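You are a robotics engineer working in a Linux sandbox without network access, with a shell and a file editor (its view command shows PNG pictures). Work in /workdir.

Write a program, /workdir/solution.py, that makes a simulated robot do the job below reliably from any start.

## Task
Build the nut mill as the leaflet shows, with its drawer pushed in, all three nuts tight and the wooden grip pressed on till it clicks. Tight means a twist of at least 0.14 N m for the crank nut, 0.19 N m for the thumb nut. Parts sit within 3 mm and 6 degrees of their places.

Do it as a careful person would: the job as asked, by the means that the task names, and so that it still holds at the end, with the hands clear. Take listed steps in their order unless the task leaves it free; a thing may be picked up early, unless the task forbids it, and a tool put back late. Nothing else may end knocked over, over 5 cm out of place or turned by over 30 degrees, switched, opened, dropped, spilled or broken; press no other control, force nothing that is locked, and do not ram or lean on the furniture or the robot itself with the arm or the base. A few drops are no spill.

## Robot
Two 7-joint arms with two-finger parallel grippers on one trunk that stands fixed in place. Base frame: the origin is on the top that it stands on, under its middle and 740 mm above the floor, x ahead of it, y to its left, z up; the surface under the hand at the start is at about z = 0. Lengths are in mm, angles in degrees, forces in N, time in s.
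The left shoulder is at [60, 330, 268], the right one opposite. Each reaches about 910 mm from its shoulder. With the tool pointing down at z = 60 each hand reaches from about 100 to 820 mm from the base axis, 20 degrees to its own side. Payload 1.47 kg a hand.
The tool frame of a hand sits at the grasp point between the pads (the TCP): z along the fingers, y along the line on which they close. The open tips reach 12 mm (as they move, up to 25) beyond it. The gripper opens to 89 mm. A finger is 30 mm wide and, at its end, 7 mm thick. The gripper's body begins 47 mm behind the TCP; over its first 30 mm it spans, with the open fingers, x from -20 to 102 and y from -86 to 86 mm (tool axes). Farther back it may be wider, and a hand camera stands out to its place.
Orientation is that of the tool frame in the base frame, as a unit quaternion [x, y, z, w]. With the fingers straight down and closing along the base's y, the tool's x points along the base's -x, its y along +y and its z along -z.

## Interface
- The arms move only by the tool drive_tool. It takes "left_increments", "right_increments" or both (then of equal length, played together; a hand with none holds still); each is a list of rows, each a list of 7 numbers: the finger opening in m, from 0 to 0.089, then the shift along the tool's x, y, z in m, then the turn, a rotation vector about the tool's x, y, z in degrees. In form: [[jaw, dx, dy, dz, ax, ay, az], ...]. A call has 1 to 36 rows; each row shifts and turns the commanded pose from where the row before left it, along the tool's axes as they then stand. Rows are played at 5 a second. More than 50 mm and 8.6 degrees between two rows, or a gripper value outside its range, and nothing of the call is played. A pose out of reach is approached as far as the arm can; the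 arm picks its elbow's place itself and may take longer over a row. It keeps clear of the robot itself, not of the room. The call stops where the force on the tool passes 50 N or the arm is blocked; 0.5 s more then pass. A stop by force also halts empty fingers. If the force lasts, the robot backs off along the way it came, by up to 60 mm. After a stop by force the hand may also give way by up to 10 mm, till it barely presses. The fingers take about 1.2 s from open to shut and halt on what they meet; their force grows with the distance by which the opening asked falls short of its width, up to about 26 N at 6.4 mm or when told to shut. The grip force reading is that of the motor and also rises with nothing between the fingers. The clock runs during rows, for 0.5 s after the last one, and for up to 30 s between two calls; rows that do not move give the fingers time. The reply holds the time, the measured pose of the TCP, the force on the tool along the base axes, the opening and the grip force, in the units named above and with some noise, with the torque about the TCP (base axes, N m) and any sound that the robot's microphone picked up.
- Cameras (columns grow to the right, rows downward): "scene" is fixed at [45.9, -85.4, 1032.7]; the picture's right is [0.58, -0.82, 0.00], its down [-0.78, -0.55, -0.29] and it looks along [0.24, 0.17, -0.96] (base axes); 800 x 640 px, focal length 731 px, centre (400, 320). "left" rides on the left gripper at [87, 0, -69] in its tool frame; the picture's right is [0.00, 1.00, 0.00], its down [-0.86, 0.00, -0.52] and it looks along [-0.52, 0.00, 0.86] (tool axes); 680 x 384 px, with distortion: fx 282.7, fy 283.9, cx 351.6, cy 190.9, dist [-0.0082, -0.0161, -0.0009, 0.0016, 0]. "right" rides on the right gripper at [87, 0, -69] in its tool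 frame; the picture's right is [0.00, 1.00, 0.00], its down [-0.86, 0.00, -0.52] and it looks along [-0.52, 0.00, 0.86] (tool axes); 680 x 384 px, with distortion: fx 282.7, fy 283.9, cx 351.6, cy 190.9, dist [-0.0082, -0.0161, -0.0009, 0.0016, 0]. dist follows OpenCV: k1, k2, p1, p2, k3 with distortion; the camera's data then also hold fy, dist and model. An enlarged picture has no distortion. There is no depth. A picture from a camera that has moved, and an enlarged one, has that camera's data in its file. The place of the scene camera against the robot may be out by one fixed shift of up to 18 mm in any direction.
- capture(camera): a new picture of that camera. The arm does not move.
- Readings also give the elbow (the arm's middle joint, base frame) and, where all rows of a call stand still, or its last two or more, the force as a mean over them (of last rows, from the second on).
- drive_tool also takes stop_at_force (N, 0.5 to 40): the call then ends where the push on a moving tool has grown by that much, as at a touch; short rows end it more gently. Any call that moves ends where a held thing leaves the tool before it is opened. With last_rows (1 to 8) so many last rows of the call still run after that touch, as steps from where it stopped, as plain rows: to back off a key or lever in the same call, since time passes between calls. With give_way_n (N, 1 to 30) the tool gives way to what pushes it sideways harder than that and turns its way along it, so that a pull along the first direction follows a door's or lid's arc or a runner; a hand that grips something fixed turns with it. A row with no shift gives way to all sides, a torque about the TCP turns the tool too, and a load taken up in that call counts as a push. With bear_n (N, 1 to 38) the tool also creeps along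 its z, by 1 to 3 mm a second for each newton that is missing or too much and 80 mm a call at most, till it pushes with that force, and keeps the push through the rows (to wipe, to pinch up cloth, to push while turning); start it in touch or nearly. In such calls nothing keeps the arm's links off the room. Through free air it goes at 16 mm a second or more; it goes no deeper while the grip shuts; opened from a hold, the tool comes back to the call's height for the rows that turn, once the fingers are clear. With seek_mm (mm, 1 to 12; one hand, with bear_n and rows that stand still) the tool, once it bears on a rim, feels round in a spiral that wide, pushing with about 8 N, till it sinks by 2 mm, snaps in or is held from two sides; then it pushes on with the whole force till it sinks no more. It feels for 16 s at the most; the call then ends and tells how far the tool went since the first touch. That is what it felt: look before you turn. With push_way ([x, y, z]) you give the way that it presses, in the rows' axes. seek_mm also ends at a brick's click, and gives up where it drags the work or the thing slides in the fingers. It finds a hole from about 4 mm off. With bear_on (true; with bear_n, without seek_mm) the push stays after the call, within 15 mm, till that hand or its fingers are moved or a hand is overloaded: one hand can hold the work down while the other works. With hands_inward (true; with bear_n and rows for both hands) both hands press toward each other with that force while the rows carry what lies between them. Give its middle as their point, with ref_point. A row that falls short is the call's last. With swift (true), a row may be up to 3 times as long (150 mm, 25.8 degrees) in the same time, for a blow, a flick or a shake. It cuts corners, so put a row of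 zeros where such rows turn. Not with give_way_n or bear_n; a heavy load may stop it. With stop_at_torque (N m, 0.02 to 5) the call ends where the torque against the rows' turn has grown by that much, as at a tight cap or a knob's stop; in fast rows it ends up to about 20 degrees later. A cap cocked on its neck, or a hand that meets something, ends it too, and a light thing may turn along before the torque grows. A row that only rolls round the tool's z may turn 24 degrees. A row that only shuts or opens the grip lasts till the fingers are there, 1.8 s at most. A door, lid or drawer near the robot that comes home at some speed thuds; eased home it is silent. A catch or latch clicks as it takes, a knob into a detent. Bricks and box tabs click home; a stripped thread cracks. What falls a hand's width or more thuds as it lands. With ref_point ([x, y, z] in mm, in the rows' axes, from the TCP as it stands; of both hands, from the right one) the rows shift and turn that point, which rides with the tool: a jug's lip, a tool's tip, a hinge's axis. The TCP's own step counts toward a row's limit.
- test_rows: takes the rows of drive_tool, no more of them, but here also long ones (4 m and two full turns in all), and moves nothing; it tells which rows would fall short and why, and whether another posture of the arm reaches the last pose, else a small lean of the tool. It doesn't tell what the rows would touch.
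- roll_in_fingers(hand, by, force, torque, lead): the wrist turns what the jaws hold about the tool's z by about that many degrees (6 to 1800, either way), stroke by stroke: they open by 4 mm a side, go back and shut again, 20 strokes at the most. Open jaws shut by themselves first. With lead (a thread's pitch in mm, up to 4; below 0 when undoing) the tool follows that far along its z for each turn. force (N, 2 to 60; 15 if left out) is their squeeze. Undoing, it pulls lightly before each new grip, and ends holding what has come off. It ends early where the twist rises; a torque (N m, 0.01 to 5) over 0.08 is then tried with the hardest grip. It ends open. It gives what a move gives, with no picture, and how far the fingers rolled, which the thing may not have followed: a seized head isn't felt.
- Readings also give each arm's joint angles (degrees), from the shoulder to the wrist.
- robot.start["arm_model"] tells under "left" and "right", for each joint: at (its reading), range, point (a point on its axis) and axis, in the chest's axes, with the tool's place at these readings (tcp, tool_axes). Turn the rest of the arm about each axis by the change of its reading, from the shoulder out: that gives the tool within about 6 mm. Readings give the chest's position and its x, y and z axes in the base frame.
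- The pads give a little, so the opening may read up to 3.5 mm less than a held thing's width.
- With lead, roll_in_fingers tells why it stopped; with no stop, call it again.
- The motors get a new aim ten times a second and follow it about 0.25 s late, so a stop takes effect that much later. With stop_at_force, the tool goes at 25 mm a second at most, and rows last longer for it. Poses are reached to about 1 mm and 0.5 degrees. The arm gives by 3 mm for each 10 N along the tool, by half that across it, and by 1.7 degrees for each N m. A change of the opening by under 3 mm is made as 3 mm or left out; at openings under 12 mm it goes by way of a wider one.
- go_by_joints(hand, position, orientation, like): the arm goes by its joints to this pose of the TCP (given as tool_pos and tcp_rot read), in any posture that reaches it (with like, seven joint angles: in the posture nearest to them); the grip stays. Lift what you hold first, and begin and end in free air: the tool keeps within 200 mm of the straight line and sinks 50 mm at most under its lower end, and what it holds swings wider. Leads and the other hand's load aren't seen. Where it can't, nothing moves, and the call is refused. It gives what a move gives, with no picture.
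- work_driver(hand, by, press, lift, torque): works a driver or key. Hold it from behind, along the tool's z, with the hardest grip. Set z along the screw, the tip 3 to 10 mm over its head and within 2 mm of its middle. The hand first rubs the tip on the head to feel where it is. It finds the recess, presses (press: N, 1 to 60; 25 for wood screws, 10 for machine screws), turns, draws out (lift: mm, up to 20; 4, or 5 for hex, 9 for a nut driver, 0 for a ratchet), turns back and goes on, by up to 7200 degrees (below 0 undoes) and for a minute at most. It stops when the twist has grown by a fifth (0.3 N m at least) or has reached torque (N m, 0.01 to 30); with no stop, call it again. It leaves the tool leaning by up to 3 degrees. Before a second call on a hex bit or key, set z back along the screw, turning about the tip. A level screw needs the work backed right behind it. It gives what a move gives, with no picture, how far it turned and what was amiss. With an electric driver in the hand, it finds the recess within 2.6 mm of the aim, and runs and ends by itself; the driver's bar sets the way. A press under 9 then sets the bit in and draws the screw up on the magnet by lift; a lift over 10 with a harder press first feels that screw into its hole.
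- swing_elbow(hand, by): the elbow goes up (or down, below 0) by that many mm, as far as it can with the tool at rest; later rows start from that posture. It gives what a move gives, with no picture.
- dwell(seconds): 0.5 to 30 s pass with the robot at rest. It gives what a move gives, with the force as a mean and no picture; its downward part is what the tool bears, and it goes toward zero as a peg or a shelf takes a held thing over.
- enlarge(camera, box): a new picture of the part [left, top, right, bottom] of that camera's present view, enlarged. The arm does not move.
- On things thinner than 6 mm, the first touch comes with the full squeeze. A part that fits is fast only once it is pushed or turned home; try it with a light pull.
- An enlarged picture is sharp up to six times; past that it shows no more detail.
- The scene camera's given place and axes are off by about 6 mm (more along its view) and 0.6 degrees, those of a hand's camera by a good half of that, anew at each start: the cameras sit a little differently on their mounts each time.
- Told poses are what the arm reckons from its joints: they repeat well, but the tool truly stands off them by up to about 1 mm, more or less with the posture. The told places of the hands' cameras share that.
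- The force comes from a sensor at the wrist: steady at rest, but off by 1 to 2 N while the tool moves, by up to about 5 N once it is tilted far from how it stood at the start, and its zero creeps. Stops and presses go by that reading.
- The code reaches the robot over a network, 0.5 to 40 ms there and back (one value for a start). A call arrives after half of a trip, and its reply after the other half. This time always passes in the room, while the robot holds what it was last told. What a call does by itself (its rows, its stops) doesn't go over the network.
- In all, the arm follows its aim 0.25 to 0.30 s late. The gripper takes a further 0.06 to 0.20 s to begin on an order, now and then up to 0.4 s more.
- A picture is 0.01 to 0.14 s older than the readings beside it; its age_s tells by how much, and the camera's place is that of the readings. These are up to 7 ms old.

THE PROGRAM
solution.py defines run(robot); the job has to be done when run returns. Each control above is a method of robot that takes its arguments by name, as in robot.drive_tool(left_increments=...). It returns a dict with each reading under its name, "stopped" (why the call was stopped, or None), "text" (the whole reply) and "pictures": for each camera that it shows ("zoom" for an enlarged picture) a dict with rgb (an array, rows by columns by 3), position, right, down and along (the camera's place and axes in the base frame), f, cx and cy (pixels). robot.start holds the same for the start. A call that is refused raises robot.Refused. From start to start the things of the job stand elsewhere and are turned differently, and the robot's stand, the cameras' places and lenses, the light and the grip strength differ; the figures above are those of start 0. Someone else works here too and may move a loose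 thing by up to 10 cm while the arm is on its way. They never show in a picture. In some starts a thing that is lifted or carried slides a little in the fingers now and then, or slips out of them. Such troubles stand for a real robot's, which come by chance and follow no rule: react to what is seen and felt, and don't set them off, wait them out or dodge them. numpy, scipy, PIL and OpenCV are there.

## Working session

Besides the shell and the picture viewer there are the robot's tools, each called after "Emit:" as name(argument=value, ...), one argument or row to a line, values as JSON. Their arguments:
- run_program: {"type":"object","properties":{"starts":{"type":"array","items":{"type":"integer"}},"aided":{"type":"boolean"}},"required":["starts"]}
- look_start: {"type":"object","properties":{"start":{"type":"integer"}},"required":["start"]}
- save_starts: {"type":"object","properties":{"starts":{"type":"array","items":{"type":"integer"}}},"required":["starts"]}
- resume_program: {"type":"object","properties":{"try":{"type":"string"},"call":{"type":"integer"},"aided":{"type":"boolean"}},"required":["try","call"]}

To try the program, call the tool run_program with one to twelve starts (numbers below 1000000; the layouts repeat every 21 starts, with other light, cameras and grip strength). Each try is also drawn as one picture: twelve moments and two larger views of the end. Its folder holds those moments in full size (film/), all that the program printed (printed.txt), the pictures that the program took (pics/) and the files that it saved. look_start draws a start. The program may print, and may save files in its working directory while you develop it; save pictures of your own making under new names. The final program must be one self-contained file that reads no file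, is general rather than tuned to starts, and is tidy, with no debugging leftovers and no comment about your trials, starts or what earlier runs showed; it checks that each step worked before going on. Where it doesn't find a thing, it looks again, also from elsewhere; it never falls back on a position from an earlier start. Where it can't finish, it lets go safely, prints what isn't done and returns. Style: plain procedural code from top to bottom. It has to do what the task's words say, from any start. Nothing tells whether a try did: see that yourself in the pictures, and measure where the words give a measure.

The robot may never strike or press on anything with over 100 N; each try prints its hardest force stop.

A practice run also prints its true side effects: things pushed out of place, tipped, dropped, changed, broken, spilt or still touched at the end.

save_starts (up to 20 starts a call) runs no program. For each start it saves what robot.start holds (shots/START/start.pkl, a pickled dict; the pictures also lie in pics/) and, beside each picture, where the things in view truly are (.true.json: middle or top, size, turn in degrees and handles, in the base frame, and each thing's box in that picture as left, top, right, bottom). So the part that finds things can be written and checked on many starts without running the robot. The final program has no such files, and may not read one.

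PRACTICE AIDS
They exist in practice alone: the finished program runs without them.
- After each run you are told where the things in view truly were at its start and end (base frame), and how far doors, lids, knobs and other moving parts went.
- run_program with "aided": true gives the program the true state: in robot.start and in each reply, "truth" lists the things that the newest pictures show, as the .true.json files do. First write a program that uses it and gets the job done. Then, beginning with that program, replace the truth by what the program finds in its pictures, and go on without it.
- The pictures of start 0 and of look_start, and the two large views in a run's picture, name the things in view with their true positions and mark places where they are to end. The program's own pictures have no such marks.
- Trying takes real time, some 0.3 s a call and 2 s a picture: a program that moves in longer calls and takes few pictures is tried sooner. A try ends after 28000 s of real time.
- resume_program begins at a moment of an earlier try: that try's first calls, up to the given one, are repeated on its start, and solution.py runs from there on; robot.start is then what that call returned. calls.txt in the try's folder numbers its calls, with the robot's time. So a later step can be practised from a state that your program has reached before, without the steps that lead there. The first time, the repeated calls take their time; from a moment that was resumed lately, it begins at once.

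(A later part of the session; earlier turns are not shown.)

```bash
cd /workdir; wc -l src/*; ls runs | tail -12
```

```text
    11 src/00_head.py
    67 src/10_geometry.py
   142 src/20_shapes.py
   132 src/25_parts.py
   145 src/30_fitting.py
    57 src/35_colours.py
   105 src/40_hands.py
    61 src/43_things.py
   326 src/45_routes.py
   164 src/50_looking.py
   236 src/55_finding.py
   140 src/58_survey.py
   237 src/60_handling.py
   177 src/70_siting.py
   498 src/80_steps.py
  2498 total
039_start38
039_start39
039_start40
040_start42
040_start44
040_start45
040_start51
040_start52
040_start53
040_start57
040_start58
dry
```

```bash
cd /workdir; cat src/80_steps*
```

```text
# ---------------------------------------------------------------------------------------------
# The steps of the leaflet
# ---------------------------------------------------------------------------------------------

# For each part: where its foot ends in the mill's axes, the height of what it has to pass over,
# and what it is aimed at.
SEATS = {
    'drawer': ((0, -19.5, 10), 85, 'body'),
    'ring': ((0, 0, 63.9), 70, 'body'),
    'shaft': ((0, 0, 57), 88, 'body'),
    'hopper': ((0, 0, 70), 181, 'ring'),
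    'spacer 1': ((-POST_X, 0, 64), 146, 'post'),
    'spacer 2': ((POST_X, 0, 64), 146, 'post'),
    'bar': ((0, 0, 124), 181, 'body'),
    'thumb nut 1': ((-POST_X, 0, 134), 146, 'post'),
    'thumb nut 2': ((POST_X, 0, 134), 146, 'post'),
    'bush': ((0, 0, 134), 181, 'tip'),
    'collar': ((0, 0, 144), 181, 'tip'),
    'crank': ((0, 0, 159.5), 181, 'tip'),
    'crank nut': ((0, 0, 170), 181, 'tip'),
    'grip': ((CRANK_THROW, 0, 169), 192, 'pin'),
}
# The things that those guides belong to.
OWNERS = {'body': 'body', 'ring': 'ring', 'post': 'body', 'tip': 'shaft', 'pin': 'crank'}
# How far above its seat the hand lets a part go: spacers slide the last of the way, beside the
# hopper's rim, and nuts are screwed down.
LET_GO_ABOVE = {'spacer': 13, 'thumb nut': 10, 'crank nut': 7, 'grip': 1}
# The thread's pitch and the twist that a nut is tightened with.
THREADS = {'thumb nut': (1.25, 0.3), 'crank nut': (1.0, 0.23)}
STROKE = 150
NUT_GAPE = 35
CRANK_YAW = -45
REGRIPS = 5
# Shifts and turns that are tried in turn where a part does not go down.
NUDGES = ((0, 0, 0), (0.9, 0, 12), (-0.9, 0, -12), (0, 0.9, 24), (0, -0.9, -24), (0, 0, 36), (0, 0, -36), (0, 0, 45))


def note_built(work, name, pose):
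    work['things'][name] = {'on': 'body', 'seat': inverse(pose_of(work, 'body')) @ pose, 'doubt': 0}


def slide_in(work, hand):
    """Carries the held drawer into the slot, as far as the fingers can go; tells whether it got there."""
    before, inside = (pose_of(work, 'body') @ pose @ hold_on(work, 'drawer') for pose in DRAWER_WAY)
    if push_to(work, hand, before, 4) > 2:
        raise RuntimeError('something lies before the slot')
    for aside in (0, 1.2, -1.2, 2.4, -2.4):
        shift = pose_of(work, 'body')[:3, 0] * aside
        settle(work, hand, shifted(before, shift))
        if has_slid(work, hand, 'drawer'):
            return False
        short = push_to(work, hand, shifted(inside, shift), 6)
        show(work, hand, 'drawer short %.1f' % short)
        if short < 8:
            return True
        go_straight(work, hand, shifted(before, shift), 8)
    raise RuntimeError('the drawer does not enter the slot')


def insert_drawer(work):
    hand = work['builder']
    site_mill(work)
    mill, cloud = pose_of(work, 'body'), obstacles(work, ['drawer'])

    def suits(hold):
        return drawer_hold_suits(work, mill, hold, cloud)

    for _ in range(REGRIPS):
        fetch(work, 'drawer', suits)
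        way = [mill @ pose @ hold_on(work, 'drawer') for pose in DRAWER_WAY]
        if not carry_over(work, hand, 'drawer', [shifted(way[0], 75 * UP), *way]):
            raise RuntimeError('there is no way to carry the drawer')
        if not has_slid(work, hand, 'drawer') and slide_in(work, hand):
            check_held(work, hand, 'drawer')
            return let_go(work, hand, 'drawer', pose_of(work, 'drawer'))
        set_down(work, hand, 'drawer', suits)
    raise RuntimeError('the drawer keeps sliding in the fingers')


def push_drawer(work):
    """Pushes the drawer home by its knob."""
    hand = work['builder']
    for force in (5, 8):
        mill, cloud = pose_of(work, 'body'), obstacles(work)
        work['jaw'][hand] = 0
        starts = [start for y in (-160, -138) for start in ranked(pushing_poses(y), lambda pose: awkwardness(work, hand, mill @ pose, 0, cloud, 50))]
        start = next((pose for pose in starts if travel(work, hand, shifted(mill @ pose, 45 * UP), [mill @ pose])), None)
        if start is None or push_to(work, hand, mill @ start, 4) > 3:
            del work['things']['drawer']
            raise RuntimeError('the fingers do not get before the drawer')
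        home = shifted(start, (0, -86 - start[1, 3], 0))
        push_to(work, hand, mill @ home, force)
        show(work, hand, 'pushed ' + P(inverse(mill) @ tool_pose(work, hand)))
        go_straight(work, hand, mill @ shifted(home, (0, -26, 0)), 8)
        note_built(work, 'drawer', mill @ pose_at(SEATS['drawer'][0]))
        rise(work, hand, 100)
        set_jaw(work, hand, 60)
        expect(work, hand, 'body', 5, 2.5)
        if not measure(work, hand, 'drawer', 8):
            break
        log('   drawer at', P(work['things']['drawer']['seat']))
        if abs(work['things']['drawer']['seat'][1, 3] - SEATS['drawer'][0][1]) < 2:
            return
    del work['things']['drawer']
    raise RuntimeError('the drawer is not seen all the way in')


def in_slot(work):
    """Whether the drawer has entered its slot; one that is seen nowhere is looked for there."""
    if 'drawer' not in work['things']:
        return True
    pose = inverse(pose_of(work, 'body')) @ pose_of(work, 'drawer')
    return abs(pose[0, 3]) < 8 and -112 < pose[1, 3] < 0 and abs(yaw_of(pose)) < 15


def fit_drawer(work):
    if not in_slot(work):
        insert_drawer(work)
    note_built(work, 'drawer', pose_of(work, 'body') @ DRAWER_WAY[1])
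    push_drawer(work)
    work['kept free'] = np.zeros((0, 4))


def base_for(work, name):
    """The axes that the part's seat is told in, as far as they are known now."""
    owner = pose_of(work, OWNERS[SEATS[name][2]])
    return flat_pose(*owner[:2, 3], 0, yaw_of(owner))


def seats_for(work, name):
    """The poses in which the part may sit."""
    yaws = {'bar': (0, 180), 'crank': (0, 90, 180, 270)}.get(name, ANY_WAY)
    return [base_for(work, name) @ flat_pose(*SEATS[name][0], yaw) for yaw in yaws]


def guide_of(work, name):
    """The shape and the pose of what the part is aimed at, and the things that may hide it."""
    place, _, guide = SEATS[name]
    if guide == 'body':
        return form_of(work, 'body'), pose_of(work, 'body'), neighbours(work, 'body')
    others = [(shape_of(other), pose_of(work, other)) for other in (*riders(work, 'body'), name) if other != OWNERS[guide]]
    return SHAPES[guide], pose_of(work, OWNERS[guide]) @ flat_pose(place[0] * (guide == 'post'), 0), others


def peek_poses(work, hand, name, over):
    """Poses near the given one from which the hand's camera sees the guide past the held part, the best first."""
    form, pose, others = guide_of(work, name)
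    fingers, in_hand = shape(finger_blocks(opening_of(work, hand))), work['things'][name]['in hand']
    others, cloud = [thing for thing in others if thing[0] is not shape_of(name)], obstacles(work)

    def cost(tool):
        view = dict(camera_of(work, hand, tool), screens=[(fingers, tool), (shape_of(name), tool @ in_hand)])
        shown = len(visible_edges(form, pose, view, others)[0]) + 1
        strain = awkwardness(work, hand, tool, opening_of(work, hand), cloud, load=load_of(work, hand))
        # The crank sags, so the height of its pin is in doubt.
        slant = angle_between(view['pose'][:3, 3] - middle_of(form, pose), UP) * (name == 'grip')
        return np.linalg.norm(tool[:3, 3] - over[:3, 3]) / 130 - np.log(shown) + strain / 5 + slant / 15

    ahead = np.cross(UP, over[:3, 1])
    return ranked([shifted(over, up * UP + aside * over[:3, 1] - back * ahead)
                   for up in (6, 40, 95) for aside in (0, 30, -30) for back in (0, 60, 120)], cost)


def aim(work, hand, name):
    """Measures where the part has to go."""
    guide = SEATS[name][2]
    if guide == 'body':
        return expect(work, hand, guide, 4, 2.5)
    form, rough, others = guide_of(work, name)
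    reach, swing = 8 if guide == 'pin' else 4, 20 * (name == 'crank')
    views = [look(work, hand, corners(form, rough, reach + 5))]
    pose, match = find_near(form, rough, views, reach, swing, others, LEVEL_PLAY * (1, 1, 1, 1, 1, swing / 10))
    log('   aim', guide, P(pose), 'moved', (pose - rough)[:3, 3], '%.1f' % wrap(yaw_of(pose) - yaw_of(rough)), '%.2f' % match)
    if match < 0.2:
        raise RuntimeError(f'the {OWNERS[guide]} is not where it was')
    note_pose(work, OWNERS[guide], pose @ inverse(rough) @ pose_of(work, OWNERS[guide]))


def carry_over(work, hand, name, way):
    """Brings the held part to the first pose of its way, and measures its guide; tells whether it could."""
    if not any(travel(work, hand, pose, way) for pose in peek_poses(work, hand, name, way[0])[:2]):
        return False
    log('   peek', way[0][:3, :3].T @ (tool_pose(work, hand) - way[0])[:3, 3])
    aim(work, hand, name)
    return travel(work, hand, way[0], way[1:])


def lower_onto(work, hand, name, seat, height):
    """Lowers the held part, feeling for its seat; gives the seat, or None if the part has to be gripped anew."""
    low, cloud, clear = LET_GO_ABOVE.get(kind_of(name), 0), obstacles(work), seat[2, 3] + height
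    for x, y, yaw in NUDGES if name == 'crank' else NUDGES[:5]:
        turn, slid = turned((0, 0, yaw * (name == 'crank'))), has_slid(work, hand, name)
        goal = seat @ pose_at((x, y, low)) @ turn @ hold_on(work, name)
        if slid and ('nut' in name or not fits(work, hand, goal, opening_of(work, hand) + 9, cloud)):
            break
        settle(work, hand, shifted(goal, (height - low) * UP))
        short = push_to(work, hand, shifted(goal, -2 * UP * (kind_of(name) != 'spacer')), 4 if 'nut' in name or name == 'grip' else 7) - 2
        show(work, hand, 'down %s short %.1f' % (name, short))
        check_held(work, hand, name)
        if short < 2:
            return seat @ turn
        height = low + short + 3
        rise(work, hand, 3)
    rise(work, hand, clear - pose_of(work, name)[2, 3])
    return None


def stroke_from(pose):
    """The poses through which the tool turns in a stroke at a nut."""
    return [pose @ turned((0, 0, angle)) for angle in (0, STROKE / 2, STROKE)]


def put_on(work, name):
    """Fetches a part and lowers it onto its seat, still holding it; gives the seat."""
    hand, ((_, _, z), top, _) = work['builder'], SEATS[name]
    low, height = LET_GO_ABOVE.get(kind_of(name), 0), top + 10 - z
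    cloud = obstacles(work, [name])

    def at_seat(seat, hold):
        return stroke_from(shifted(seat @ hold, low * UP))[:3 if 'nut' in name else 1]

    def cost(seat, hold):
        later = min(fork_cost(work, seat, cloud), 10) if name == 'crank' else 0
        return later + max(awkwardness(work, hand, pose, gape_for(name, hold), cloud, height - low) for pose in at_seat(seat, hold))

    def suits(hold):
        return any(np.isfinite(cost(seat, hold)) for seat in seats_for(work, name))

    for _ in range(REGRIPS):
        fetch(work, name, suits)
        work['tried'].add(name)
        hold, base = hold_on(work, name), base_for(work, name)
        for seat in ranked(seats_for(work, name), partial(cost, hold=hold))[:6]:
            if carry_over(work, hand, name, [shifted(seat @ hold, height * UP), *at_seat(seat, hold)]):
                reached = lower_onto(work, hand, name, base_for(work, name) @ inverse(base) @ seat, height)
                if reached is not None:
                    return reached
                break
        set_down(work, hand, name, suits)
    raise RuntimeError(f'the {name} does not get to its seat')


def seen_seated(work, hand, name, seat):
    """The part's pose on or above its seat, if the hand's camera shows it there."""
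    form, others = shape_of(name), things_near(work, seat[:3, 3], name)
    views = [look(work, hand, corners(form, seat, 12))]
    shifts = [z * UP + aside * tool_pose(work, hand)[:3, 1] for z in np.arange(-3, 14, 0.5) for aside in np.arange(-2, 2.1, 0.5)]
    pose = sweep(form, [seat], views, np.array(shifts), 0.7, others)[0]
    play = np.array([0.3, 0.3, 1, 4, 4, 4] if name == 'crank' else [0.3, 0.3, 1, 0, 0, 0])
    pose, match = fit(form, pose, views, play, others=others)
    log('   seated', name, (pose - seat)[:3, 3], 'tilt %.1f' % tilt_of(pose), '%.2f' % match, '%.2f' % colour_match(kind_of(name), pose, views))
    return pose if match * colour_match(kind_of(name), pose, views) > 0.2 else None


def find_on_mill(work, name, seats):
    """Looks for the part on those seats, from where the builder is and then from other sides."""
    hand = work['builder']
    out = bearing(pose_of(work, 'body')[:3, 3] - work['shoulder'][hand])
    for roll in (None, 0, 100, -100):
        for seat in seats:
            if roll is None or go_to_see(work, hand, corners(shape_of(name), seat), out + roll, (0, 0, 60)):
                pose = seen_seated(work, hand, name, seat)
                if pose is not None:
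                    return pose
    work['things'].pop(name, None)
    raise RuntimeError(f'the {name} is not to be seen')


def lost_on_the_way(work, name):
    """Whether the part has been in the builder's hand and is now seen nowhere on the table."""
    return name in work['tried'] and name not in work['things']


def fit_part(work, name):
    hand = work['builder']
    if name == 'grip':
        find_crank(work)
        note_pose(work, 'crank', flat_pose(*pose_of(work, 'crank')[:2, 3], 158, yaw_of(pose_of(work, 'crank'))))
    seats = seats_for(work, name)[:4 if name == 'crank' else 1]
    if not lost_on_the_way(work, name):
        seats = [put_on(work, name)]
        let_go(work, hand, name, seats[0])
    pose = find_on_mill(work, name, seats)
    if pose[2, 3] > seats[0][2, 3] + 2.5:
        note_pose(work, name, pose)
        raise RuntimeError(f'the {name} stands too high')
    note_built(work, name, pose if name == 'crank' else seats[0])


def hold_crank(work):
    """Sets the helper's fingers on both sides of the crank's pin, so that the shaft cannot turn."""
    helper, cloud = other_hand(work['builder']), obstacles(work, ['crank'])
    work['jaw'][helper] = 26
    for _, pose in forks(work, pose_of(work, 'crank'), cloud):
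        if travel(work, helper, pose @ pose_at((0, 0, -50)), [pose]):
            settle(work, helper, pose @ pose_at((0, 0, -40)), 0.5)
            short = push_to(work, helper, pose, 4)
            show(work, helper, 'fork short %.1f' % short)
            if short < 6:
                return set_jaw(work, helper, 13)
            go_straight(work, helper, pose @ pose_at((0, 0, -50)))
    raise RuntimeError('the crank cannot be held')


def release_crank(work):
    helper = other_hand(work['builder'])
    set_jaw(work, helper, 26)
    go_straight(work, helper, tool_pose(work, helper) @ pose_at((0, 0, -50)))
    park(work, helper)


def screw_down(work, name):
    """Turns the nut under the builder's fingers till it is tight."""
    hand, (pitch, torque) = work['builder'], THREADS[kind_of(name)]
    start, lowest = tool_pose(work, hand), (pose_of(work, name) @ upright_holds(name, 0)[0])[2, 3]
    for _ in range(32):
        stopped = call(work, 'roll_in_fingers', hand=hand, by=STROKE, lead=pitch, torque=torque)['stopped']
        work['jaw'][hand] = opening_of(work, hand)
        show(work, hand, 'rolled %s' % joints_of(work, hand))
        if stopped:
            break
        start[2, 3] = max(tool_pose(work, hand)[2, 3], lowest)
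        settle(work, hand, start, 0.6)
    pose = seen_seated(work, hand, name, pose_of(work, name))
    if pose is None:
        del work['things'][name]
        raise RuntimeError(f'the {name} is not seen on its thread')
    if 'rose to the torque' not in (stopped or '') or pose[2, 3] > SEATS[name][0][2] + 2:
        raise RuntimeError(f'the {name} does not get down and tight')


def find_crank(work):
    """Looks which way the crank points."""
    hand, form, others = work['builder'], SHAPES['crank'], neighbours(work, 'crank')
    hub = pose_of(work, 'crank')[:3, 3]
    out, circle = bearing(hub - work['shoulder'][hand]), hub + rim(95, 20)[:, :3]
    for roll in (0, 100, -100):
        if go_to_see(work, hand, circle, out + roll, (-50, 0, 80)):
            views = [look(work, hand, circle)]
            poses = [flat_pose(*hub, yaw) @ turned((0, sag, 0)) for yaw in range(0, 360, 3) for sag in (0, 6)]
            pose = sweep(form, poses, views, level_grid(3, 1.5), 1.5, others)[0]
            pose, match = fit(form, pose, views, np.array([0.5, 0.5, 0.5, 1, 1, 2]), others=others)
            log('   crank', P(pose), '%.2f' % match)
            if match * colour_match('crank', pose, views) > 0.2:
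                turn = flat_pose(*hub, yaw_of(pose)) @ inverse(flat_pose(*hub, yaw_of(pose_of(work, 'crank'))))
                for name in ('shaft', 'grip') if built(work, 'grip') else ('shaft',):
                    note_pose(work, name, turn @ pose_of(work, name))
                return note_pose(work, 'crank', pose)
    raise RuntimeError('the crank is not to be seen')


def turn_crank(work, turn):
    """Turns the crank by its grip, or by its pin as long as that is bare."""
    hand, crank = work['builder'], pose_of(work, 'crank')
    tips, width = (188, 26) if built(work, 'grip') else (174, 8)
    spots = [carry(flat_pose(*crank[:2, 3], 0, yaw_of(crank) + angle), (CRANK_THROW, 0, tips))
             for angle in np.linspace(0, turn, int(abs(turn) / 4) + 2)]
    cloud, opening = obstacles(work, ['grip', 'crank']), width + 12
    arcs = [[holding_pose(spot, width, heading, 0) for spot in spots] for heading in ANY_WAY]
    work['jaw'][hand] = opening
    for arc in ranked(arcs, lambda arc: max(awkwardness(work, hand, pose, opening, cloud) for pose in arc[::4] + arc[-1:]))[:4]:
        if travel(work, hand, shifted(arc[0], 45 * UP), arc[::4] + arc[-1:]):
            if push_to(work, hand, arc[0], 4) > 3:
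                raise RuntimeError('something is in the way of the fingers at the crank')
            set_jaw(work, hand, 0)
            stopped = drive(work, hand, arc[1:] + arc[-1:], stop_at_force=12)
            show(work, hand, 'turned %.0f %s' % (turn, stopped))
            set_jaw(work, hand, opening)
            rise(work, hand, 50)
            return find_crank(work)
    raise RuntimeError('there is no way to turn the crank')


def ready_crank(work):
    """Turns the crank to where the helper can hold it, unless it stands well and has not been tried there."""
    find_crank(work)
    cloud, crank = obstacles(work, PARTS), pose_of(work, 'crank')

    def cost(turn):
        bother = abs(turn) / 200 if turn else 3 if built(work, 'crank nut') else -2.5
        return fork_cost(work, flat_pose(*crank[:2, 3], 0, yaw_of(crank) + turn), cloud) + bother

    turn = min(sorted(range(-180, 180, 20), key=abs), key=cost)
    if turn:
        turn_crank(work, turn)


def return_to_nut(work, name):
    """Sets the open fingers round a nut that stands on its thread."""
    hand = work['builder']
    strokes, cloud = [stroke_from(pose_of(work, name) @ hold) for hold in upright_holds(name, 0)], obstacles(work, [name])
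    work['jaw'][hand] = NUT_GAPE
    strokes = ranked(strokes, lambda stroke: max(awkwardness(work, hand, pose, NUT_GAPE, cloud, 45) for pose in stroke))
    if not any(travel(work, hand, shifted(stroke[0], 45 * UP), stroke) for stroke in strokes[:4]):
        raise RuntimeError(f'there is no way to the {name}')
    push_to(work, hand, shifted(tool_pose(work, hand), -41 * UP), 4)


def fit_nut(work, name):
    hand = work['builder']
    if lost_on_the_way(work, name):
        seats = seats_for(work, name)[:1]
        find_on_mill(work, name, seats)
        note_built(work, name, seats[0])
    if name == 'crank nut':
        ready_crank(work)
    if built(work, name):
        return_to_nut(work, name)
    else:
        note_built(work, name, put_on(work, name))
    try:
        if name == 'crank nut':
            hold_crank(work)
        screw_down(work, name)
    finally:
        set_jaw(work, hand, NUT_GAPE)
        rise(work, hand, 45)
        if opening_of(work, other_hand(hand)) < 20:
            release_crank(work)


def over_grip(work, hand, opening, z):
    """Brings the finger tips above the grip; gives the pose that has them at height z."""
    work['jaw'][hand] = opening
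    cloud, spot = obstacles(work, ['grip']), (*pose_of(work, 'grip')[:2, 3], z)
    poses = [holding_pose(spot, opening, heading, 0) for heading in ANY_WAY]
    for pose in ranked(poses, lambda pose: awkwardness(work, hand, pose, opening, cloud, 40))[:4]:
        if travel(work, hand, shifted(pose, (228 - z) * UP), [pose]):
            return pose
    raise RuntimeError('there is no way to the grip')


def press_grip(work):
    """Presses on the grip's head till it clicks; the arm and the crank give a good way under that."""
    hand = work['builder']
    for force in (16, 24, 32):
        pose = over_grip(work, hand, 0, 194)
        work['heard'] = ''
        short = push_to(work, hand, shifted(pose, -force * UP), force)
        show(work, hand, 'pressed %.1f' % short)
        rise(work, hand, 40)
        if 'snap' in work['heard']:
            return
    raise RuntimeError('the grip does not click')


def point_crank(work):
    """Turns the crank to where the leaflet shows it."""
    find_crank(work)
    for _ in range(4):
        turn = wrap(yaw_of(pose_of(work, 'body')) + CRANK_YAW - yaw_of(pose_of(work, 'crank')))
        if abs(turn) < 2:
            return
        turn_crank(work, turn)
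    raise RuntimeError('the crank does not stay where it is turned to')


STEPS = [('fitting the drawer', fit_drawer)]
STEPS += [(f'fitting the {name}', partial(fit_nut if 'nut' in name else fit_part, name=name)) for name in PARTS[1:]]
STEPS += [('pressing the grip on', press_grip), ('turning the crank to its place', point_crank)]


def make_safe(work):
    """Lifts the hands clear, and leaves what they hold on the table."""
    for hand in HANDS:
        if tool_pose(work, hand)[2, 3] < 250:
            push_to(work, hand, shifted(tool_pose(work, hand), 70 * UP), 15)
    for hand in HANDS:
        name = held_by(work, hand)
        if name:
            has_slid(work, hand, name)
            set_down(work, hand, name)


def attempt(work, step, *arguments):
    """Does a step and tells whether it worked."""
    try:
        step(work, *arguments)
        return True
    except Exception as mishap:
        print(f'At {work["readings"]["time"]:.0f} s: {mishap}.')
        log('MISHAP', mishap if isinstance(mishap, RuntimeError) else traceback.format_exc())
        checkpoint(work, 'mishap%d' % work['calls'])
        return False


def run(robot):
    work, done, tries = begin(robot), 0, 0
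    while done < len(STEPS) and tries < 5:
        tries += 1
        if attempt(work, survey):
            while done < len(STEPS) and attempt(work, STEPS[done][1]):
                done, tries = done + 1, 1
                checkpoint(work, 'step%d' % done)
        attempt(work, make_safe)
    for hand in HANDS:
        attempt(work, park, hand)
    print('Not done: ' + ', '.join(what for what, _ in STEPS[done:]) if done < len(STEPS) else 'The nut mill is built.')
```

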